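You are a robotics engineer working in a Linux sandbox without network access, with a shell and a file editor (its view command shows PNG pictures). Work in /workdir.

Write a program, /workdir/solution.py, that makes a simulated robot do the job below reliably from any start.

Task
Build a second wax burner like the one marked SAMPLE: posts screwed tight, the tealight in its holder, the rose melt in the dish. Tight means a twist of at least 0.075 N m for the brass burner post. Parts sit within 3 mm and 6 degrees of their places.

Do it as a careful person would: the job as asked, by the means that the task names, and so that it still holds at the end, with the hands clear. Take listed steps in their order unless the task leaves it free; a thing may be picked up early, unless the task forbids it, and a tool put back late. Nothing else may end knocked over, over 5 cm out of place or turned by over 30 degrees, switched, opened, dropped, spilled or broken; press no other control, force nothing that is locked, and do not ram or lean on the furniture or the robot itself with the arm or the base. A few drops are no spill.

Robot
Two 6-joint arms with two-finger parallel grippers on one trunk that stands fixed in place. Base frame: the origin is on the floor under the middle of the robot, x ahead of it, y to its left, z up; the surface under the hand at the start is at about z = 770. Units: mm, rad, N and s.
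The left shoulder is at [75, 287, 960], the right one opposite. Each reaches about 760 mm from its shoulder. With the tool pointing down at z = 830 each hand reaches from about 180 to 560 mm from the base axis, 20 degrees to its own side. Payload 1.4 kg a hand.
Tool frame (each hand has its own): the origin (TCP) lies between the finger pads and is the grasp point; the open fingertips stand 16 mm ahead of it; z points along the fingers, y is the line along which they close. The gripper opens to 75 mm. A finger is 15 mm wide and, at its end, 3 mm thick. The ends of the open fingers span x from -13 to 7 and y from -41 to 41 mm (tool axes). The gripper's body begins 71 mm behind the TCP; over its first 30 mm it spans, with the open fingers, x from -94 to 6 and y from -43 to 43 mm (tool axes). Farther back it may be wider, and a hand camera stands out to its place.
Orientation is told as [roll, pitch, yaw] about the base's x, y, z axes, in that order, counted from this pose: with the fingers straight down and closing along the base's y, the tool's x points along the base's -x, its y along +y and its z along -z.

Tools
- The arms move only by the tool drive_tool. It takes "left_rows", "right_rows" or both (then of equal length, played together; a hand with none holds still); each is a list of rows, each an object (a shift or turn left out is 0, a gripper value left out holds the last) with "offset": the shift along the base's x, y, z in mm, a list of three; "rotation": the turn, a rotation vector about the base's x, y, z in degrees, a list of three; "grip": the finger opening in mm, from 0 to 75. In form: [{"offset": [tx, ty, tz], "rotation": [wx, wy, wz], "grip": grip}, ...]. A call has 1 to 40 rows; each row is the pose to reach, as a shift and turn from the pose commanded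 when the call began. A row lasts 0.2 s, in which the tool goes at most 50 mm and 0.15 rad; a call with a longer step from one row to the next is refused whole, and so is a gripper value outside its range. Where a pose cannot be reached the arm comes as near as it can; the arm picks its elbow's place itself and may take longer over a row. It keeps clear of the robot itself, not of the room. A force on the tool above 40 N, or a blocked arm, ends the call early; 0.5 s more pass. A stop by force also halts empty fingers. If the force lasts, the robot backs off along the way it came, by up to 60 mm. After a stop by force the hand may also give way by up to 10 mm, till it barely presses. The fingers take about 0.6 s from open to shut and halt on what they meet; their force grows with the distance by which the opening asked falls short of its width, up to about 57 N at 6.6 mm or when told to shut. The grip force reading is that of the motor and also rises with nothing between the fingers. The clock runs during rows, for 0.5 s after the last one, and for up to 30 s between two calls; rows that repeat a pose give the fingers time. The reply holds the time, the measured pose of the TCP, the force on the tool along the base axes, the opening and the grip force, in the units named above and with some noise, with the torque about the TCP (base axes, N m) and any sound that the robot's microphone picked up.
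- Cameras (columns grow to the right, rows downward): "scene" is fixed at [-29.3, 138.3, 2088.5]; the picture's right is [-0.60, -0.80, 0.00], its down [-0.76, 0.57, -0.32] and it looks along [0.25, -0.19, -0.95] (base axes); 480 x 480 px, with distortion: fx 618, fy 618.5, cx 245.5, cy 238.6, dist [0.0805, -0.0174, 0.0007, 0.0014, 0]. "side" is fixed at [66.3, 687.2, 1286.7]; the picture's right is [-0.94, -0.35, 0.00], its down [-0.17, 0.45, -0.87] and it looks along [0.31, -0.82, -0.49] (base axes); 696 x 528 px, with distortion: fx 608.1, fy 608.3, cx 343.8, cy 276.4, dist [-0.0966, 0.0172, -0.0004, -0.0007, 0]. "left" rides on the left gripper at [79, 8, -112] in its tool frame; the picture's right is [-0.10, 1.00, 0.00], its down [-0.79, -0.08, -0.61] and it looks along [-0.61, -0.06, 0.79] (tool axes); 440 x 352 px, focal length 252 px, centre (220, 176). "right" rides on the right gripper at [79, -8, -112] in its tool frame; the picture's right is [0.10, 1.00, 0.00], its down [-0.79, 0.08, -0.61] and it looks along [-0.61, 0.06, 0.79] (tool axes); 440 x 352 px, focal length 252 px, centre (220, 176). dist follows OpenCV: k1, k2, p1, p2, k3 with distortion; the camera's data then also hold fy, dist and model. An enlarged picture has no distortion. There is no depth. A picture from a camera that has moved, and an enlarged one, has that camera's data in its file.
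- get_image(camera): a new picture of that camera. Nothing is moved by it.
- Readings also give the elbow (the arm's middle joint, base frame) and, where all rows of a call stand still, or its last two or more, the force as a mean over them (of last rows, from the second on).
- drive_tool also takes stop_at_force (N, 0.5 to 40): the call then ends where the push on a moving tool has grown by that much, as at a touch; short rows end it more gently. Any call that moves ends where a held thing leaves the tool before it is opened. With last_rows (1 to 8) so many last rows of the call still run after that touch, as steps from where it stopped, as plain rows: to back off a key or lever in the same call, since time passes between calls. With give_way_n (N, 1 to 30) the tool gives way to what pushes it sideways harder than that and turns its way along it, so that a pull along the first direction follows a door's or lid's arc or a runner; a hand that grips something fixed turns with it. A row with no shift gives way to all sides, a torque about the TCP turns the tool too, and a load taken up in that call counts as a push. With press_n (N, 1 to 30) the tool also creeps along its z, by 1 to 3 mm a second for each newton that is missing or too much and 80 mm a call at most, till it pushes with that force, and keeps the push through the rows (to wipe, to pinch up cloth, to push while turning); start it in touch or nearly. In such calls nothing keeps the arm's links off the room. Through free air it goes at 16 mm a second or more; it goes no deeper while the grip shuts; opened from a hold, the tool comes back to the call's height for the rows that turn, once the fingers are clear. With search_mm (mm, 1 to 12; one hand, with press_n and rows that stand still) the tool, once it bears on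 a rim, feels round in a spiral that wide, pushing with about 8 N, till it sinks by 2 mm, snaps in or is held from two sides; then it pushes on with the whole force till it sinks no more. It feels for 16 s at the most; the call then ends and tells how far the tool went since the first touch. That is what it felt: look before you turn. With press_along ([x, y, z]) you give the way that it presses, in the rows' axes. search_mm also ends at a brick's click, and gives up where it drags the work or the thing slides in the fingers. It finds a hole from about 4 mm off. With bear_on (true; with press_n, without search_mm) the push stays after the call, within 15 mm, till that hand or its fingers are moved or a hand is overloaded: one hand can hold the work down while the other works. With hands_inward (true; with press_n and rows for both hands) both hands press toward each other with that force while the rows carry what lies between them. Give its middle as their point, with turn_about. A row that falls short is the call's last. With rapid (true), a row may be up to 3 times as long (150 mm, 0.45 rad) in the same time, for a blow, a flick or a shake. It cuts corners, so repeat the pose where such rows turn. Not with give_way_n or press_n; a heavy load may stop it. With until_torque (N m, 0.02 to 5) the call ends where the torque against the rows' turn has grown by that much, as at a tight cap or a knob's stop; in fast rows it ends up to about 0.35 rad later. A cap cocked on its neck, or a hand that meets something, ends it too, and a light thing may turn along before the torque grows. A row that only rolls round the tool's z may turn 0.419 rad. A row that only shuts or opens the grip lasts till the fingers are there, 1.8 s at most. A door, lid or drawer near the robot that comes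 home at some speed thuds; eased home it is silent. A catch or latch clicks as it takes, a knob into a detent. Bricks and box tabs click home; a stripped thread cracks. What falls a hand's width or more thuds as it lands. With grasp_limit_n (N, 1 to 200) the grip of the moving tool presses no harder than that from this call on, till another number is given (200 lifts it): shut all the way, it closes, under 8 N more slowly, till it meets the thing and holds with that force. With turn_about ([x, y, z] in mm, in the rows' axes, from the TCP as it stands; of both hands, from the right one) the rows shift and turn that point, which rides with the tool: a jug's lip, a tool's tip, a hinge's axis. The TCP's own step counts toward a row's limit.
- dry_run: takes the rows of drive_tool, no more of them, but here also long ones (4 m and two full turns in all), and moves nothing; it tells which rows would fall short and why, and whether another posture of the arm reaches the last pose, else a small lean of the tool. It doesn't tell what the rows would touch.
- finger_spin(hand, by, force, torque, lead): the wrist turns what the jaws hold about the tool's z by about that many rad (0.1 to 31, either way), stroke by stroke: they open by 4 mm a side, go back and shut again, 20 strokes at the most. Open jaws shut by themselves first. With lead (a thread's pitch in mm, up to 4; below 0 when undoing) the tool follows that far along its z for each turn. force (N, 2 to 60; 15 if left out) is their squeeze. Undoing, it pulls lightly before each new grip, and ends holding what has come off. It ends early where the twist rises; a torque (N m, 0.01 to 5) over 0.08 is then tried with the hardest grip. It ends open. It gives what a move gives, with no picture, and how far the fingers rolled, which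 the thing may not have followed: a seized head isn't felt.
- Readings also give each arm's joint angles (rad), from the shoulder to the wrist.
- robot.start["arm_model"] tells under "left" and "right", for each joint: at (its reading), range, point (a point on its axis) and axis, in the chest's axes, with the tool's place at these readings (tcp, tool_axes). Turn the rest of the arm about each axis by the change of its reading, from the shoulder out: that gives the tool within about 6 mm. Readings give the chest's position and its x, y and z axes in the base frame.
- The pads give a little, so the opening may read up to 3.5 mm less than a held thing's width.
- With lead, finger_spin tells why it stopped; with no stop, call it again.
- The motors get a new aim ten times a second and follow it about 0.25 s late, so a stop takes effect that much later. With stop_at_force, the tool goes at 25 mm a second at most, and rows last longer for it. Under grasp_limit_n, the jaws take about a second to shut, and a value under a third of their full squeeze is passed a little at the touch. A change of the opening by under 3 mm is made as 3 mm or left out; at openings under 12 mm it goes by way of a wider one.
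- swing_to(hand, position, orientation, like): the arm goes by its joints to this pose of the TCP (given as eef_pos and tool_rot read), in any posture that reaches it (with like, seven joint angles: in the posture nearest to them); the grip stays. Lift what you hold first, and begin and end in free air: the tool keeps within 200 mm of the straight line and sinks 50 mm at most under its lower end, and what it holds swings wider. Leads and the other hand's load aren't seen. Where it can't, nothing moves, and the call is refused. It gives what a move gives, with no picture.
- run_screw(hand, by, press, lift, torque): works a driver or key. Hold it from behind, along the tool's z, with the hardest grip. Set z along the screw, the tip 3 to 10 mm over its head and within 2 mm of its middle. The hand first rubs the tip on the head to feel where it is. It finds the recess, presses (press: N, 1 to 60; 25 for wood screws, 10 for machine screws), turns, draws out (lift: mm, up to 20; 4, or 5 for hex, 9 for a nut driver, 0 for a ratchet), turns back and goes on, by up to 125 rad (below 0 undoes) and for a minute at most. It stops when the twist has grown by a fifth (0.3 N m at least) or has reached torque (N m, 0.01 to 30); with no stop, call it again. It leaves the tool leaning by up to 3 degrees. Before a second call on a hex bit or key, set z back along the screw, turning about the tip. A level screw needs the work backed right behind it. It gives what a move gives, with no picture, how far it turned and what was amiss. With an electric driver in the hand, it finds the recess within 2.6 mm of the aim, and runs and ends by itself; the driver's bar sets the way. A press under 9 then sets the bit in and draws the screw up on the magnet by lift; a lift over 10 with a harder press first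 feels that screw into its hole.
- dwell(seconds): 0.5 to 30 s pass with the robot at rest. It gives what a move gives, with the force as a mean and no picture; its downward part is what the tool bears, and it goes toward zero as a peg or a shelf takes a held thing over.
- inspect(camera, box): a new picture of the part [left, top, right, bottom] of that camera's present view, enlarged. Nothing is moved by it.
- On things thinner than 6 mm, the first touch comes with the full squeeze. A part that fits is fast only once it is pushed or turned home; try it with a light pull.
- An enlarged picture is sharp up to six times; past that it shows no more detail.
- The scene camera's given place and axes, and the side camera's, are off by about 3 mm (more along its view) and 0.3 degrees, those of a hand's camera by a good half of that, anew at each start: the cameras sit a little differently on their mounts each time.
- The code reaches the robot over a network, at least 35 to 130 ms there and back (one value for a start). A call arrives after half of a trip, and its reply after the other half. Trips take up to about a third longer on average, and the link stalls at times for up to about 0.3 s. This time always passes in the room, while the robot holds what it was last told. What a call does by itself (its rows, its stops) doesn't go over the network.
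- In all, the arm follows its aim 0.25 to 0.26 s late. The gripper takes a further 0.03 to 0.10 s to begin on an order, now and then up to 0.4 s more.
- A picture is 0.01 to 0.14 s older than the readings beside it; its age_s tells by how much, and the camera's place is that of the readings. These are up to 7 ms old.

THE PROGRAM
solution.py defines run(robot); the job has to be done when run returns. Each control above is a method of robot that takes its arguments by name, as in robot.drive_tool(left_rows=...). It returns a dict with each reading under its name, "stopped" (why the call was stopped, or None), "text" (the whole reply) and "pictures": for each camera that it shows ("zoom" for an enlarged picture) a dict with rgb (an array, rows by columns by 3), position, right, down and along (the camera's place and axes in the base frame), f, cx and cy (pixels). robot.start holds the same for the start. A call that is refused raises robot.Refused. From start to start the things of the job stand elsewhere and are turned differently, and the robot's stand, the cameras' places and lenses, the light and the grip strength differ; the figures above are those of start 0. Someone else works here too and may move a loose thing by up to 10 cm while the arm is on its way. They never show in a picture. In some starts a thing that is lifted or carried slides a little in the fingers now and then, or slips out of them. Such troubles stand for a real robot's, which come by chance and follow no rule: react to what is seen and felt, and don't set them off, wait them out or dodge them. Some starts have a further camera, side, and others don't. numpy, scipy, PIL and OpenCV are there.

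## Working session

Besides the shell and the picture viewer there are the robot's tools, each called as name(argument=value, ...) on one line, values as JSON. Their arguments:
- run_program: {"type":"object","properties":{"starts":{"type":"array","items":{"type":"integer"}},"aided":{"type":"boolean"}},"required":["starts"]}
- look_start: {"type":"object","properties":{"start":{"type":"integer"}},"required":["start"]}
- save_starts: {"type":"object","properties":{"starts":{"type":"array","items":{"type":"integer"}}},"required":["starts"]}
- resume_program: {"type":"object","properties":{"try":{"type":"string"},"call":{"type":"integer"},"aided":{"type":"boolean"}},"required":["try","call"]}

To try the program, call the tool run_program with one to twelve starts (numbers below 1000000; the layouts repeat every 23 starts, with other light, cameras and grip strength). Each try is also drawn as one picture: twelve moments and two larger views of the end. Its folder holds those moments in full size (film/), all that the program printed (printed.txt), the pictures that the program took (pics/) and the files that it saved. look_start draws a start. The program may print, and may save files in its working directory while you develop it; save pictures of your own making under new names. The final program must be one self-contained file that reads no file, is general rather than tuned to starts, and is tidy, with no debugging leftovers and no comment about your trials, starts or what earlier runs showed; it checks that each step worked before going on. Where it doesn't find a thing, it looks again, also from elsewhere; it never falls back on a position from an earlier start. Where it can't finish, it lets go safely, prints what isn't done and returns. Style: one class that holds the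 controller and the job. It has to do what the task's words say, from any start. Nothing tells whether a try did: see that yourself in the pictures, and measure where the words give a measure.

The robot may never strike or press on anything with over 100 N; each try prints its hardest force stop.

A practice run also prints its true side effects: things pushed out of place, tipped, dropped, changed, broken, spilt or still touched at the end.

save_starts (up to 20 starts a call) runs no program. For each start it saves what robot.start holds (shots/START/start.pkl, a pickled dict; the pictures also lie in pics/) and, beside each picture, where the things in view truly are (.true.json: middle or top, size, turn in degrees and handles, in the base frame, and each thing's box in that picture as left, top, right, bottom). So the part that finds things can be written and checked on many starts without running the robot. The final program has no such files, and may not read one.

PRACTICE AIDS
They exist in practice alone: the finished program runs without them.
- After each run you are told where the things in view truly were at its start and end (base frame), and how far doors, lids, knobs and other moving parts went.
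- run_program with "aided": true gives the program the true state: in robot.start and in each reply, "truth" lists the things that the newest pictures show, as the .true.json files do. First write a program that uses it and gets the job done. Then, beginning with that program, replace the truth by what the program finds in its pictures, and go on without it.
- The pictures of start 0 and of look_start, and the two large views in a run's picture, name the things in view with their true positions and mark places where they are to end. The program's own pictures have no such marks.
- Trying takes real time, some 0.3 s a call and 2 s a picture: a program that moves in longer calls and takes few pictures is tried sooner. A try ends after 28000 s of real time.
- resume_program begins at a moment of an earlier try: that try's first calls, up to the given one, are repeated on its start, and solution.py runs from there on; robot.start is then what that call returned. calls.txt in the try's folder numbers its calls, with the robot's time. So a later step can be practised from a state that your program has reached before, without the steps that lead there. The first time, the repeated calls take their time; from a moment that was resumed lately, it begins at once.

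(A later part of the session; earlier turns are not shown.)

```bash
cd /workdir; wc -l src/*; cat src/a_geometry.py
```

```text
  222 src/a_geometry.py
  399 src/b_vision.py
  313 src/c_motion.py
  308 src/d_finding.py
  201 src/e_planning.py
  347 src/f_job.py
 1790 total
"""Builds a wax burner like the sample: posts, tealight, ring, dish and rose melt.

Lengths are in mm. A pose is a 4 x 4 matrix. A stance is a hand's pose written as
(x, y, z, heading, tilt, bank), the angles in degrees; a positive tilt points the
fingers forward along the heading. A part's pose has its origin in the middle of its foot.
"""
from itertools import product
from types import SimpleNamespace as Record

import cv2
import numpy as np
from scipy.ndimage import binary_fill_holes
from scipy.optimize import least_squares
from scipy.sparse import coo_matrix
from scipy.sparse.csgraph import dijkstra
from scipy.spatial import cKDTree
from scipy.spatial.transform import Rotation

TABLE = 770.0
SIDES = {'left': 1, 'right': -1}
DOWN = np.diag([-1.0, 1.0, -1.0])


class Trouble(Exception):
    """A step that did not work out."""


# ---------------------------------------------------------------- poses

def pose(place=(0, 0, 0), turn=(0, 0, 0)):
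    """The pose with this origin and this rotation vector or matrix."""
    turn = np.asarray(turn, float)
    result = np.eye(4)
    result[:3, :3] = turn if turn.ndim == 2 else cv2.Rodrigues(turn)[0]
    result[:3, 3] = place
    return result


def upright(x, y, z=TABLE, yaw=0.0):
    return pose((x, y, z), (0, 0, np.radians(yaw)))


def lying(x, y, z, yaw):
    """The pose of a part on its side, with its top toward the yaw."""
    return upright(x, y, z, yaw) @ pose(turn=(0, np.pi / 2, 0))


def inverse(frame):
    return pose(-frame[:3, :3].T @ frame[:3, 3], frame[:3, :3].T)


def carry(frame, points):
    return np.asarray(points, float) @ frame[:3, :3].T + frame[:3, 3]


def twist(frame):
    """A pose as six numbers: its origin and its rotation vector."""
    return np.r_[frame[:3, 3], Rotation.from_matrix(frame[:3, :3]).as_rotvec()]


def yaw_of(frame):
    return np.degrees(np.arctan2(frame[1, 0], frame[0, 0]))


def lean_of(frame):
    return np.degrees(np.arccos(np.clip(frame[2, 2], -1, 1)))


def wrap(angle, period=360):
    return (angle + period / 2) % period - period / 2


def unit(heading):
    return np.stack([np.cos(np.radians(heading)), np.sin(np.radians(heading)), 0 * np.asarray(heading)], -1)


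def gap(one, other):
    """The level distance between two poses."""
    return np.linalg.norm(one[:2, 3] - other[:2, 3])


def frames(stances):
    stances = np.asarray(stances, float)
    flat = stances.reshape(-1, 6)
    result = np.tile(np.eye(4), (len(flat), 1, 1))
    result[:, :3, :3] = Rotation.from_euler('ZYX', flat[:, 3:] * [1, -1, 1], degrees=True).as_matrix() @ DOWN
    result[:, :3, 3] = flat[:, :3]
    return result.reshape(stances.shape[:-1] + (4, 4))


def stance_of(frame):
    return np.r_[frame[:3, 3], Rotation.from_matrix(frame[:3, :3] @ DOWN).as_euler('ZYX', degrees=True) * [1, -1, 1]]


def shifted(stance, shift):
    return stance + np.r_[shift, 0, 0, 0]


def between(stances, step, turn):
    """Stances along the line through the given ones, at most so many mm and degrees apart."""
    result = []
    for one, other in zip(stances, stances[1:]):
        way = other - one
        count = int(max(np.linalg.norm(way[:3]) / step, np.linalg.norm(way[3:]) / turn)) + 1
        result.extend(one + way * (i + 1) / count for i in range(count))
    return np.array(result)


def cheapest_way(places, costs, first, last, spacing):
    """The numbers of the places of a lattice along which the way costs least; None if all ways are barred."""
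    pairs = cKDTree(places).query_pairs(1.8 * spacing, output_type='ndarray')
    pairs = pairs[np.isfinite(costs[pairs]).all(1)]
    weights = np.linalg.norm(places[pairs[:, 0]] - places[pairs[:, 1]], axis=1) * costs[pairs].sum(1)
    onward = dijkstra(coo_matrix((weights, pairs.T), (len(places),) * 2), False, last, True)[1]
    way = [first]
    while way[-1] not in (last, -9999):
        way.append(onward[way[-1]])
    return way if way[-1] == last else None


def sway(top, depth, radius):
    """Shifts that go round a small circle while they sink from a height to a depth."""
    rows = np.arange(30)
    return (np.interp(rows, (0, 5, 24, 29), (0, radius, radius, 0))[:, None] * unit(60.0 * rows)
            + np.outer(np.interp(rows, (0, 24), (top, -depth)), (0, 0, 1)))


# ---------------------------------------------------------------- the arm

UPPER_ARM, FOREARM, BEND, WRIST_LINK = 264.0, np.hypot(245, 60), np.arctan2(60, 245), 74.0
WRIST = np.array([-44.0, 0.0, -166.3])
JOINT_LOW = np.array([-2.0, -1.5, 0.52, -1.52, -1.4, -2.03])
JOINT_HIGH = np.array([2.0, 2.0, 2.8, 1.52, 1.4, 2.03])


def solve_arm(side, tools):
    """Joint angles for tool poses (NaN out of reach), and balls (x, y, z, r) round the arm."""
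    axes = tools[:, :3, :3]
    shoulder = np.array([60.0, 300.0 * side, 960.0])
    wrist = tools[:, :3, 3] + axes @ WRIST
    azimuth = np.arctan2(wrist[:, 1] - shoulder[1], wrist[:, 0] - shoulder[0])
    ahead, across = unit(np.degrees(azimuth)), unit(np.degrees(azimuth) + 90)
    sway = np.sum(axes[:, :, 2] * across, 1)
    link = axes[:, :, 2] - across * sway[:, None]
    link /= np.linalg.norm(link, axis=1, keepdims=True)
    outward = np.cross(link, across)
    knuckle = wrist - WRIST_LINK * link
    far, high = np.sum((knuckle - shoulder) * ahead, 1) - 20, knuckle[:, 2] - shoulder[2]
    span = np.hypot(far, high)
    with np.errstate(invalid='ignore'):
        upper = np.arctan2(high, far) + np.arccos((UPPER_ARM ** 2 + span ** 2 - FOREARM ** 2) / (2 * UPPER_ARM * span))
    fore = np.arctan2(high - UPPER_ARM * np.sin(upper), far - UPPER_ARM * np.cos(upper)) - BEND
    angles = np.c_[azimuth, np.pi / 2 - upper, upper - fore, fore - np.arctan2(link[:, 2], np.sum(link * ahead, 1)),
                   np.arcsin(sway), np.arctan2(-np.sum(axes[:, :, 1] * outward, 1), -np.sum(axes[:, :, 0] * outward, 1))]
    elbow = shoulder + ahead * (20 + UPPER_ARM * np.cos(upper))[:, None] + np.outer(UPPER_ARM * np.sin(upper), [0, 0, 1])
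    balls = [(knuckle + 18 * across, 36), (knuckle - 18 * across, 36), (wrist + 60 * outward, 39), (wrist, 34),
             ((wrist + knuckle) / 2 + 45 * outward, 30)]
    balls += [(knuckle + (elbow - knuckle) * share, 38) for share in (0.2, 0.4, 0.7)]
    return angles, np.stack([np.c_[middle, np.full(len(tools), radius)] for middle, radius in balls], 1)


def tool_at(side, angles):
    return (pose((60, 300 * side, 960), (0, 0, angles[0])) @ pose((20, 0, 0), (0, angles[1], 0))
            @ pose((0, 0, UPPER_ARM), (0, angles[2] - np.pi / 2, 0)) @ pose((245, 0, 60), (0, angles[3] - np.pi / 2, 0))
            @ pose((0, 0, -WRIST_LINK), (angles[4], 0, 0)) @ pose(turn=(0, 0, angles[5])) @ pose(WRIST, DOWN))


def sag(angles):
    """How far the joints give under the arm's own weight."""
    _, lift, elbow, pitch, sway, _ = angles.T
    none = 0 * lift
    return np.radians([none, 0.53 * np.sin(lift), none, 0.83 * np.sin(lift + elbow + pitch), -0.64 * np.sin(sway), none]).T


def stand(side, errors):
    """An arm's errors are six joint offsets, then a shift and a lean of its shoulder; this gives the latter as a pose."""
    shoulder = np.array([60.0, 300.0 * side, 960.0])
    return pose(shoulder + errors[6:9], (*errors[9:], 0)) @ pose(-shoulder)


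def true_tool(side, angles, errors):
    return stand(side, errors) @ tool_at(side, angles + errors[:6] + sag(angles))


# A finger is a flat web; for each depth along the tool's z: its back edge's x and its thickness.
WEB = [(16, -6, 3), (5, -15, 5), (-7, -26, 8), (-20, -37, 12), (-35, -50, 16), (-46, -72, 19), (-56, -94, 20),
       (-68, -94, 20)]


def finger_points(opening):
    return np.array([(x, side * (opening / 2 + out), z) for side in (1, -1) for z, back, thick in WEB
                     for x in np.linspace(6, back, 2 + (6 - back) // 18) for out in (0, thick)])


def hand_balls(opening):
    """Balls (x, y, z, r) in the tool's frame that stand for the fingers, the gripper and its camera."""
    body = [(x, y, -71, 0) for x in np.linspace(6, -94, 7) for y in np.linspace(-43, 43, 6)]
    body += [(x, y, -92, 20) for x in (-14, -74) for y in (-24, 24)] + [(-44, 0, -120, 34)]
    camera = [(x, y, z, 1) for x, z in ((88.5, -104.7), (69.5, -119.3), (103.1, -123.7), (84.1, -138.3)) for y in (-20, 0, 20)]
    camera += [(48, 0, -122, 12), (22, 0, -126, 12)]
    fingers = finger_points(opening)
    return np.vstack([np.c_[fingers, np.zeros(len(fingers))], body, camera])


def prism(frame, top, radius=0.0, half=(0, 0), bottom=0.0):
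    """An obstacle: an upright box with rounded sides, as a row of numbers."""
    return [*frame[:2, 3], np.radians(yaw_of(frame)), *half, radius, bottom, top]


def distances(balls, prisms):
    """For each set of balls, the least distance to any of the obstacles."""
    x, y, z, radius = np.moveaxis(balls.astype(np.float32), -1, 0)
    least = np.full(len(balls), 99.0)
    for px, py, yaw, half_x, half_y, rounding, bottom, top in np.array(prisms, np.float32):
        along = np.abs((x - px) * np.cos(yaw) + (y - py) * np.sin(yaw)) - half_x
        across = np.abs((y - py) * np.cos(yaw) - (x - px) * np.sin(yaw)) - half_y
        level = np.hypot(along.clip(0), across.clip(0)) + np.maximum(along, across).clip(None, 0) - rounding
        high = np.maximum(z - top, bottom - z)
        apart = np.hypot(level.clip(0), high.clip(0)) + np.maximum(level, high).clip(None, 0)
        least = np.minimum(least, (apart - radius).min(1))
    return least
```

```bash
cd /workdir; cat src/b_vision.py
```

```text
# ---------------------------------------------------------------- the parts

def shape(radius, height, rims=(), walls=(), lines=(), solids=(), paint=(), around=(), ragged=False, fuzz=0.12):
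    """What a thing looks like, in its own frame.

    rims: circles (x, y, z, r); walls: upright cylinders (x, y, r, low, high); lines: pairs of points;
    solids: tubes (x, y, inner r, r, low, high) that hide what is behind them;
    paint: pairs of a tone and points that have it; around: points that lack the first tone;
    ragged: it is known by its rough silhouette, then by its round foot; fuzz: how far its seen radius may be off.
    """
    return Record(radius=radius, height=height, rims=list(rims), walls=list(walls), lines=list(lines),
                  solids=list(solids), paint=list(paint), around=np.array(around, float), ragged=ragged, fuzz=fuzz)


def circle(radius, z, count=12, x=0.0, y=0.0):
    return [x, y, z] + radius * unit(np.linspace(0, 360, count, endpoint=False))


def circles(*rings):
    return np.vstack([circle(*ring) for ring in rings])


def box(xs, ys, zs):
    return np.array(list(product(xs, ys, zs)), float)


def loop(*corners):
    return list(zip(corners, corners[1:] + corners[:1]))


def joined(model, additions):
    """A shape together with others, each given with its upright pose in the first one's frame."""
    result = shape(**vars(model))
    for other, frame in additions:
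        def moved(x, y):
            return carry(frame, (x, y, 0))[:2]

        lift = frame[2, 3]
        result.rims += [(*moved(x, y), z + lift, radius) for x, y, z, radius in other.rims if not other.ragged]
        result.walls += [(*moved(x, y), radius, low + lift, high + lift) for x, y, radius, low, high in other.walls]
        result.solids += [(*moved(x, y), *radii, low + lift, high + lift) for x, y, *radii, low, high in other.solids]
        result.paint += [(tone, carry(frame, points)) for tone, points in other.paint]
        result.height = max(result.height, other.height + lift)
    return result


# Mean and spread of (brightness, red over green, green over blue), as logarithms relative to the counter's wood.
TONES = {
    'slate': ((-0.55, -0.20, -0.29), (0.28, 0.06, 0.08)),
    'teal': ((-0.45, -0.80, -0.28), (0.45, 0.25, 0.12)),
    'white': ((0.15, -0.18, -0.23), (0.30, 0.06, 0.07)),
    'wax': ((-0.50, 0.29, 0.38), (0.40, 0.09, 0.14)),
    'brass': ((-0.55, 0.20, 0.70), (0.35, 0.08, 0.17)),
    'walnut': ((-0.60, 0.13, 0.03), (0.22, 0.05, 0.09)),
    'pale': ((0.05, 0.02, 0.09), (0.25, 0.05, 0.06)),
}
STUDS = circle(46, 0, 3)[:, :2]
SHAPES = {
    'base': shape(64, 29, rims=[(0, 0, 19, 64), (0, 0, 1.5, 64), (0, 0, 19.4, 25.6)],
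                  solids=[(0, 0, 26, 64, 1.5, 19)],
                  paint=[('slate', circles((58, 20), (64, 9), (33, 20, 8), (10, 18, 4)))], around=circle(80, 10)),
    'holder': shape(24, 14, rims=[(0, 0, 13.8, 23.9), (0, 0, 14, 21), (0, 0, 0.3, 23.8)],
                    solids=[(0, 0, 21, 23.8, 0.3, 13.8), (0, 0, 0, 23.8, 0.3, 5)],
                    paint=[('teal', circles((22, 14), (24, 7), (10, 14, 6)))], around=circles((33, 7), (30, 17))),
    'tealight': shape(19, 16, rims=[(0, 0, 16.1, 18.7), (0, 0, 0, 18.9)], walls=[(0, 0, 18.9, 2, 14)],
                      solids=[(0, 0, 0, 18.7, 0, 16)], fuzz=0.35,
                      paint=[('white', circles((14, 16), (7, 16, 6)))], around=circle(28, 18)),
    'post': shape(7.5, 96, rims=[(0, 0, 84.5, 7.5), (0, 0, 0.3, 7.5)], walls=[(0, 0, 7.5, 2, 83), (0, 0, 3.3, 86, 91)],
                  solids=[(0, 0, 0, 7.5, 0.3, 84.5), (0, 0, 0, 3.3, 84, 93)],
                  paint=[('brass', np.vstack([circle(7.5, z, 5) for z in range(5, 80, 14)]))], around=circle(5, -11, 5)),
    'ring': shape(60, 11, rims=[(0, 0, 11, 59.9), (0, 0, 0.3, 59.9), (0, 0, 11, 29.45), (0, 0, 0.3, 27.45)]
                  + [(x, y, 11, 4.3) for x, y in STUDS], solids=[(0, 0, 29.4, 59.9, 0.3, 11), (0, 0, 27.45, 59.9, 0.3, 9)],
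                  paint=[('pale', circles((55, 11), (35, 11, 8)))]),
    'dish': shape(31.5, 24, rims=[(0, 0, 24, 31.25), (0, 0, 24, 28.15), (0, 0, 12.1, 30.9), (0, 0, 0, 22)],
                  solids=[(0, 0, 28.15, 30.9, 12.1, 24), (0, 0, 0, 22, 0, 4), (0, 0, 24, 26, 6, 12.1)],
                  paint=[('teal', circles((29.5, 24), (31, 16), (16, 24, 6)))], around=circle(41, 20)),
    'rose': shape(17, 34, rims=[(0, 0, 0, 14.5), (0, 0, 10, 15.8), (0, 0, 21, 16.4), (0, 0, 28, 13.2), (0, 0, 33.5, 6)],
                  solids=[(0, 0, 0, 13, 1, 26)], ragged=True, fuzz=0.6,
                  paint=[('wax', circles((14.3, 5, 8), (14.3, 18, 8), (8, 28, 6)))], around=circle(27, 18)),
    'rose foot': shape(14.5, 6, rims=[(0, 0, 0.2, 14.5)], walls=[(0, 0, 14.5, 1, 4)], fuzz=0.2,
                       solids=[(0, 0, 0, 14.4, 0.2, 5), (0, 0, 0, 15.8, 9, 26)]),
    'block': shape(90, 22, lines=loop((-85, -30, 22), (85, -30, 22), (85, 30, 22), (-85, 30, 22)),
                   solids=[(x, 0, 9.4, 30, 0, 22) for x in (-55, 0, 55)],
                   paint=[('walnut', box((-76, -40, -20, 20, 40, 76), (-22, 0, 22), [22]))]),
    'stud': shape(3, 29, rims=[(0, 0, 20, 3.05), (0, 0, 28.6, 2)], walls=[(0, 0, 3, 21, 27.5)], solids=[(0, 0, 0, 3, 20, 27.6)]),
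    'hole': shape(4.5, 11, rims=[(0, 0, 11, 4.3)]),
    'fingers': shape(0, 0, fuzz=1e-4, lines=[[(x, side * y, z) for x, y, z in line] for side in (1, -1) for line in (
        ((-10.6, 37.5, 10), (-34.4, 37.5, -25)), ((6, 40.7, 10), (6, 43.9, -8)), ((6, 45.4, -14), (6, 57.1, -42)))]),
}
# Where each part belongs: the part that carries it, and the height of its foot there.
SEATS = {'holder': ('base', 16.0), 'post': ('base', 20.0), 'tealight': ('holder', 5.0), 'ring': ('base', 105.0),
         'dish': ('ring', -0.4), 'rose': ('dish', 4.0)}
THREAD, PITCH, STUD_TOP = 4.0, 1.0, 28.6
# How each part is handled. opening: of the fingers before they take it; width: between them; force: their squeeze;
# heights: above its foot, where they may take it; tilts: of the hand; stages: the heights above its seat at which
# the hand looks and corrects on the way down; sway: the height from which it circles, the depth to which it presses
# and the circle's radius; surround: the height of what stands round it in its seat. The first choices are the best.
HANDLING = {kind: Record(**dict(zip(('opening', 'width', 'force', 'heights', 'tilts', 'stages', 'sway', 'surround'), values)))
            for kind, values in {
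                'holder': (68, 48, 25, (7, 11), (20, 10, 30, 0, 40), (40, 13), (8, 5, 2.5), 4),
                'post': (36, 15, 57, (60, 42, 78), (30, 20, 40, 10, 50), (31, 18), (8, 7, 2.5), 0),
                'tealight': (58, 38, 6, (11.5,), (6, 2, 12, 25, 40), (112, 50, 17), None, 11),
                'ring': (50, 32.5, 25, (3.7,), (20, 10, 30, 0, 40), (38, 18), (13, 3, 2), 0),
                'dish': (75, 62, 18, (13,), (20, 10, 30, 0, 40), (40, 16), (6, 3, 2), 1),
                'rose': (45, 31, 6, (14, 20), (15, 5, 25, 35), (45, 12), None, 0),
                'stud': (24, 5.7, 57, (3.5,), (30, 20, 40, 10), (), None, 0)}.items()}
# Further tilts, for putting a part down on the counter only: to fetch it from afar, and to turn it up or round if it lies.
FAR_TILTS, LYING_TILTS = (47, 53), (62, 54, 70, 115, -65)
LIFT = {'post': 24}
RELEASE = 9
TIGHT = 0.12
TURNS = np.arange(0, 360, 10)
CRAMPED, ROOMY = 3.0, 16.0
FOOTPRINTS = {'block': (85, 30), 'sample': (80, 70)}
BLOCK_HOLES = [upright(x, 0, 6) for x in (-55, 0, 55)]
SHAPES['base'] = joined(SHAPES['base'], [(SHAPES['stud'], upright(x, y, 0)) for x, y in STUDS])
SHAPES['sample'] = joined(shape(105, 151, paint=[('white', box([-72], (-38, -12, 12, 38), (12, 34)))]), [
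    (SHAPES['base'], upright(11, 0, 6)), (SHAPES['holder'], upright(11, 0, 22)), (SHAPES['ring'], upright(11, 0, 111)),
    (SHAPES['dish'], upright(11, 0, 110)), *[(SHAPES['post'], upright(11 + x, y, 26)) for x, y in STUDS]])


def outline(model, eye):
    """Points on a shape's edges as seen from eye, and the edges' directions there."""
    points, ways = [], []
    for x, y, z, radius in model.rims:
        count = 48 if model.ragged else max(24, int(1.6 * radius))
        points.append(circle(radius, z, count, x, y))
        ways.append(np.cross([0, 0, 1], circle(1, 0, count)))
    lines = list(model.lines)
    for (x, y, radius, low, high), side in product(model.walls, (1, -1)):
        away = max(np.hypot(eye[0] - x, eye[1] - y), radius)
        foot = [x, y, 0] + radius * unit(np.degrees(np.arctan2(eye[1] - y, eye[0] - x) + side * np.arccos(radius / away)))
        lines.append((foot + [0, 0, low], foot + [0, 0, high]))
    for one, other in np.array(lines, float):
        length = np.linalg.norm(other - one)
        points.append(np.linspace(one, other, int(np.clip(length / 2.5, 5, 40))))
        ways.append(np.tile((other - one) / length, (len(points[-1]), 1)))
    points, ways = np.vstack(points), np.vstack(ways)
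    if model.ragged:
        rays = (points - eye) @ np.linalg.svd([eye])[2].T
        outer = np.sort(cv2.convexHull(np.float32(rays[:, 1:] / rays[:, :1]) * 100, returnPoints=False).ravel())
        return points[outer], ways[outer]
    return points, ways


def hidden(points, eye, things):
    """Which points lie behind one of the things, each a shape and its pose."""
    result = np.zeros(points.shape[:-1], bool)
    for model, frame in things:
        local = carry(inverse(frame), points)
        ray = carry(inverse(frame), eye) - local
        rise = np.where(np.abs(ray[..., 2]) < 1e-6, 1e-6, ray[..., 2])
        for x, y, inner, outer, low, high in model.solids:
            ends = np.sort([(low + 0.15 - local[..., 2]) / rise, (high - 0.15 - local[..., 2]) / rise], 0).clip(0, 1)
            start, way = local[..., :2] - [x, y], ray[..., :2]
            nearest = np.clip(-np.sum(start * way, -1) / np.sum(way * way, -1), *ends)
            spans = np.linalg.norm(start + np.stack([*ends, nearest])[..., None] * way, axis=-1)
            result |= (ends[1] > ends[0]) & (spans[2] < outer - 0.15) & (spans[:2].max(0) > inner + 0.15)
    return result


# ---------------------------------------------------------------- pictures

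def project(view, points):
    """Array coordinates (column, row) of points given in the base frame."""
    local = carry(view.inward, points)
    return view.centre + view.focal * local[..., :2] / np.maximum(local[..., 2:], 1.0)


def sample(image, pixels):
    """An image's values at these array coordinates; zero outside."""
    count = pixels.size // 2
    rows = np.zeros((count // 1000 + 1, 1000, 2), np.float32)
    rows.reshape(-1, 2)[:count] = pixels.reshape(-1, 2)
    values = cv2.remap(image, rows, None, cv2.INTER_LINEAR)
    return values.reshape(rows.size // 2, -1)[:count].reshape(pixels.shape[:-1] + image.shape[2:])


def make_view(picture, camera, tool, opening):
    """A picture with its camera's pose, its tones, and the pixels that the fingers leave free."""
    colours = cv2.GaussianBlur(picture['rgb'].astype(np.float32) / 255, (0, 0), 0.7)
    view = Record(lab=cv2.cvtColor(colours, cv2.COLOR_RGB2LAB), camera=camera, inward=inverse(camera),
                  focal=picture['f'], centre=np.array([picture['cx'], picture['cy']]) - 0.5,
                  free=np.zeros(colours.shape[:2], np.float32), tones={})
    view.free[2:-2, 2:-2] = 1
    pieces = [[(x, side * (opening / 2 + out), z + 1.5) for z, back, thick in pair for x in (8, back - 2)
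               for out in (-1.5, thick + 3)] for side in (1, -1) for pair in zip(WEB, WEB[1:])]
    for piece in pieces + [list(product((8, -94), (-55, 55), (-54, -90)))]:
        cv2.fillConvexPoly(view.free, cv2.convexHull(project(view, carry(tool, piece)).astype(np.int32)), 0)
    view.logs = np.log(colours + 0.03) @ np.float32([[0.3, 1, 0], [0.5, -1, 1], [0.2, 0, -1]])
    return view


def without(view, things):
    """A copy of a view in which some things, each a shape and its pose, are blanked out."""
    view = Record(**{**vars(view), 'free': view.free.copy(), 'tones': {}})
    for model, frame in things:
        points = carry(frame, circles((model.radius + 2, 0), (model.radius + 2, model.height)))
        if carry(view.inward, points)[:, 2].min() > 20:
            cv2.fillConvexPoly(view.free, cv2.convexHull(project(view, points).astype(np.int32)), 0)
    return view


def wood_tone(view):
    logs = view.logs[view.free > 0]
    woody = (logs[:, 1] > 0.08) & (logs[:, 2] > 0.08)
    return np.median(logs[woody] if woody.any() else logs, 0)


def toned(view, tone):
    """How much each pixel has this tone, from 0 to 1."""
    if tone not in view.tones:
        mean, spread = np.float32(TONES[tone])
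        view.tones[tone] = view.free / (1 + (np.sum(((view.logs - view.wood - mean) / spread) ** 2, -1) / 4) ** 3)
    return view.tones[tone]


def pixels_per_mm(view, frame):
    return view.focal / max(carry(view.inward, frame[:3, 3])[2], 50)


def contrasts(view, model, frame):
    """The image in which to look for a shape's edges."""
    if not model.ragged:
        return view.lab
    brush = cv2.getStructuringElement(cv2.MORPH_ELLIPSE, (2 * int(2 * pixels_per_mm(view, frame)) + 1,) * 2)
    blob = cv2.morphologyEx(np.uint8(toned(view, model.paint[0][0]) > 0.25), cv2.MORPH_CLOSE, brush)
    return cv2.GaussianBlur(np.dstack([20 * binary_fill_holes(blob).astype(np.float32)] * 3), (0, 0), 1)


def edge_normals(view, points, ways):
    pixels = project(view, points)
    along = project(view, points + 0.1 * ways) - pixels
    return pixels, along[..., ::-1] * [1, -1] / (np.linalg.norm(along, axis=-1, keepdims=True) + 1e-9)


def paint_scores(view, model, frame, shifts, others=()):
    """For each shift of a shape, how well the picture's tones bear it out, from 0 to 1."""
    def share(tone, points, covers):
        """The share of the points in view that have the tone; a few unseen ones count against it."""
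        points = carry(frame, points)
        points = points[~hidden(points, view.camera[:3, 3], covers)]
        if not len(points):
            return np.full(len(shifts), 0.5)
        pixels = project(view, points + shifts[:, None])
        return sample(toned(view, tone), pixels).mean(1) / sample(view.free, pixels).mean(1).clip(0.6)

    score = np.mean([share(tone, points, [(model, frame), *others]) for tone, points in model.paint], 0)
    return score * (1 - share(model.paint[0][0], model.around, [(model, frame)])) ** 2 if len(model.around) else score


def edge_scores(view, model, frame, shifts, slack, others=()):
    """For each shift of a shape, how well the picture's edges bear it out, from 0 to 1."""
    eye = view.camera[:3, 3]
    points, ways = outline(model, carry(inverse(frame), eye))
    points, ways = carry(frame, points), ways @ frame[:3, :3].T
    shown = ~hidden(points, eye, [(model, frame)])
    points = points[shown] + shifts[:, None]
    pixels, normals = edge_normals(view, points, ways[shown])
    blur = max(0.6, slack * pixels_per_mm(view, frame))
    soft = cv2.GaussianBlur(contrasts(view, model, frame), (0, 0), blur)
    strength = np.linalg.norm(sample(soft, pixels + blur * normals) - sample(soft, pixels - blur * normals), axis=-1)
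    shown = (sample(view.free, pixels) > 0.99) & ~hidden(points, eye, others)
    return np.mean(np.where(shown, strength / (strength + 8), 0.12), 1)


def grid(half_x, half_y, step):
    xs, ys = (step * np.arange(-round(half / step), round(half / step) + 1) for half in (half_x, half_y))
    return np.array([(x, y, 0) for x in xs for y in ys], float)


def likely_poses(view, model, guesses, shifts, others=(), count=3):
    """The poses, among all shifts of all guesses, at which a shape is most likely; the best come first."""
    scores = np.array([paint_scores(view, model, guess, shifts, others) for guess in guesses])
    if model.paint[0][0] == 'pale':
        tops = shape(0, 0, rims=[rim for rim in model.rims if rim[:3] == (0, 0, 11)])
        scores = np.sqrt(scores) * 1.6 * np.array([edge_scores(view, tops, guess, shifts, 1.6, others) for guess in guesses])
    places = np.array([guess[:3, 3] + shifts for guess in guesses])
    result = []
    while len(result) < count and scores.max() > 0.3:
        which, shift = np.unravel_index(np.argmax(scores), scores.shape)
        result.append(pose(shifts[shift]) @ guesses[which])
        scores[np.linalg.norm(places - places[which, shift], axis=2) < max(15, model.radius / 2)] = 0
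    return result


def slide(view, model, frame, shifts, others=()):
    """The pose shifted to where the picture's edges and tones bear a shape out best."""
    scores = edge_scores(view, model, frame, shifts, 0.9, others) * (0.3 + paint_scores(view, model, frame, shifts, others))
    return pose(shifts[np.argmax(scores)]) @ frame


def turn_to_marks(view, marks, frame, others=()):
    """The pose turned so that its three marks (studs, posts or holes) lie where the picture shows them."""
    shifts = circle(46, 0, 360) @ frame[:3, :3].T
    total = sum(np.roll(paint_scores(view, mark, frame, shifts, others) / 2 if mark.paint else 0 * shifts[:, 0], -120 * i)
                + np.roll(edge_scores(view, mark, frame, shifts, 0.5, others), -120 * i) for i, mark in enumerate(marks))
    turns = np.arange(-60, 61)
    return frame @ upright(0, 0, 0, turns[np.argmax(total[turns] * (1 - np.abs(turns) / 2000))])


def fit(view, model, guess, spread, others=(), reach=2.5):
    """Moves a shape from its guessed pose onto the picture's edges.

    spread: how far the guess may be off along and about its own axes (mm, degrees).
    Gives the pose, the share of the edge points in view that match, and the share that is in view.
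    """
    stiffness = np.diag(1 / np.r_[spread[:3], np.radians(spread[3:]), model.fuzz / max(model.radius, 1)] ** 2)
    frame, swell, scale, eye = guess, 0.0, pixels_per_mm(view, guess), view.camera[:3, 3]
    image, least = contrasts(view, model, guess), max(1.5, (2.5 if model.ragged else 0.6) * scale)

    def placed(points, step):
        return carry(frame @ pose(step[:3], step[3:6]), points * (1 + (swell + step[6]) * np.array([1, 1, 0])))

    for width in np.geomspace(max(reach * scale, least), least, 6):
        points, ways = outline(model, carry(inverse(frame), eye))
        world = carry(frame, points)
        pixels, normals = edge_normals(view, placed(points, np.zeros(7)), ways @ frame[:3, :3].T)
        facing = ~hidden(world, eye, [(model, frame)])
        shown = facing & (sample(view.free, pixels) > 0.99) & ~hidden(world, eye, others)
        if shown.sum() < 10:
            return Record(pose=guess, match=0.0, shown=0.0, doubt=np.eye(6))
        points, normals = points[shown], normals[shown]
        found, trust = seek_edges(image, pixels[shown], normals, width)
        for noise in np.maximum(width / np.array([2, 3, 5, 7]), least / 5):
            misses = np.array([np.sum((project(view, placed(points, step)) - found) * normals, 1)
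                               for step in 1e-4 * np.eye(8, 7, -1)])
            slopes, miss = (misses[1:] - misses[0]) / 1e-4, misses[0]
            weighed = slopes * trust / (noise ** 2 + miss ** 2) / 4
            step = np.linalg.solve(weighed @ slopes.T + stiffness,
                                   -weighed @ miss - stiffness @ np.r_[twist(inverse(guess) @ frame), swell])
            frame, swell = frame @ pose(step[:3], step[3:6]), swell + step[6]
    stiffness[:6] /= 1000
    if model.ragged:
        foot = fit(view, SHAPES['rose foot'], frame, spread, others, 2)
        frame = foot.pose if foot.match > 0.6 and foot.shown > 0.5 else frame
    return Record(pose=frame, match=np.mean(trust * (np.abs(miss) < 0.45 * least)), shown=shown.sum() / facing.sum(),
                  doubt=np.linalg.inv(weighed @ slopes.T + stiffness)[:6, :6])


def seek_edges(image, pixels, normals, width):
    """For each point the best edge within so many pixels along its normal, and how far to trust it."""
    offsets, blur = np.linspace(-width, width, 25), max(0.7, width / 8)
    spots = pixels[:, None] + normals[:, None] * offsets[:, None]
    across, along = blur * normals[:, None], normals[:, None, ::-1] * [blur, -blur]
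    change = sum(side * sample(image, spots + side * across + step * along) for side in (1, -1) for step in (-1.5, 0, 1.5))
    profile = np.linalg.norm(change, axis=2) / 3
    middle = profile[:, 1:-1]
    merit = (middle >= profile[:, :-2]) * (middle > profile[:, 2:]) * middle / (middle + 8)
    best = np.argmax(merit * np.exp(-0.7 * (offsets[1:-1] / width) ** 2), 1)
    before, peak, after = (profile[np.arange(len(best)), best + i] for i in range(3))
    shift = offsets[best + 1] + width / 24 * ((before - after) / np.minimum(before - 2 * peak + after, -1e-6)).clip(-1, 1)
    return pixels + normals * shift[:, None], np.clip(peak / 5, 0, 1) ** 2 * (merit.max(1) > 0)


def examine(view, model, guesses, shifts, spread, others=(), marks=None):
    """Finds a shape in a view; gives the best fit with a score from 0 to 1, or None."""
    best = None
    for frame in likely_poses(view, model, guesses, shifts, others):
        ray = frame[:3, 3] - view.camera[:3, 3]
        depths = np.outer(np.arange(-(spread[2] // 5), spread[2] // 5 + 1), 10 * ray / np.linalg.norm(ray))
        frame = slide(view, model, frame, np.vstack([grid(12, 12, 1.5) + depth for depth in depths]), others)
        if marks:
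            frame = fit(view, model, frame, [*spread[:5], 0.1], others, 2.5 + spread[3] / 2).pose
            frame = turn_to_marks(view, marks, frame, others)
        seen = fit(view, model, frame, spread, others, 2.5 + (0 if marks else spread[5] / 2))
        seen.score = seen.match * painted(view, model, seen.pose, others) * min(1, seen.shown / 0.4)
        if best is None or seen.score > best.score:
            best = seen
    return best


def painted(view, model, frame, others):
    return min(1, paint_scores(view, model, frame, np.zeros((1, 3)), others)[0] / 0.45)


def place_freely(sights, model, middle, steepest):
    """The pose near a point, at any lean, that views from different sides bear out best, and its score.

    sights: pairs of a view and the things that may hide the shape in it.
    """
    step, shifts = np.degrees(8 / max(model.radius, model.height / 2)), box(*[np.arange(-9, 10, 3)] * 3)
    ranked = []
    for lean in np.linspace(0, steepest, int(steepest / step) + 2):
        for way in np.linspace(0, 360, int(360 * np.sin(np.radians(lean)) / step) + 1, endpoint=False):
            frame = pose(middle, np.radians(lean) * unit(way)) @ pose((0, 0, -model.height / 2))
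            scores = np.prod([0.3 + paint_scores(view, model, frame, shifts, others) for view, others in sights], 0)
            likely = shifts[np.argsort(-scores)[:len(shifts) if model.paint[0][0] == 'pale' else 40]]
            scores = np.prod([edge_scores(view, model, frame, likely, 1.8) for view, _ in sights], 0) * -np.sort(-scores)[:len(likely)]
            ranked.append((scores.max(), pose(likely[np.argmax(scores)]) @ frame))
    results = []
    for _, frame in sorted(ranked, key=lambda pair: -pair[0])[:8]:
        for view, others in sights * 3:
            frame = fit(view, model, frame, (3, 3, 3, 5, 5, 0.01), others, 3).pose
        fits = [(fit(view, model, frame, (0.4, 0.4, 0.4, 0.5, 0.5, 0.01), others, 1), view, others) for view, others in sights]
        results.append((frame, np.mean([seen.match * painted(view, model, frame, others) for seen, view, others in fits])))
    return max(results, key=lambda pair: pair[1])
```

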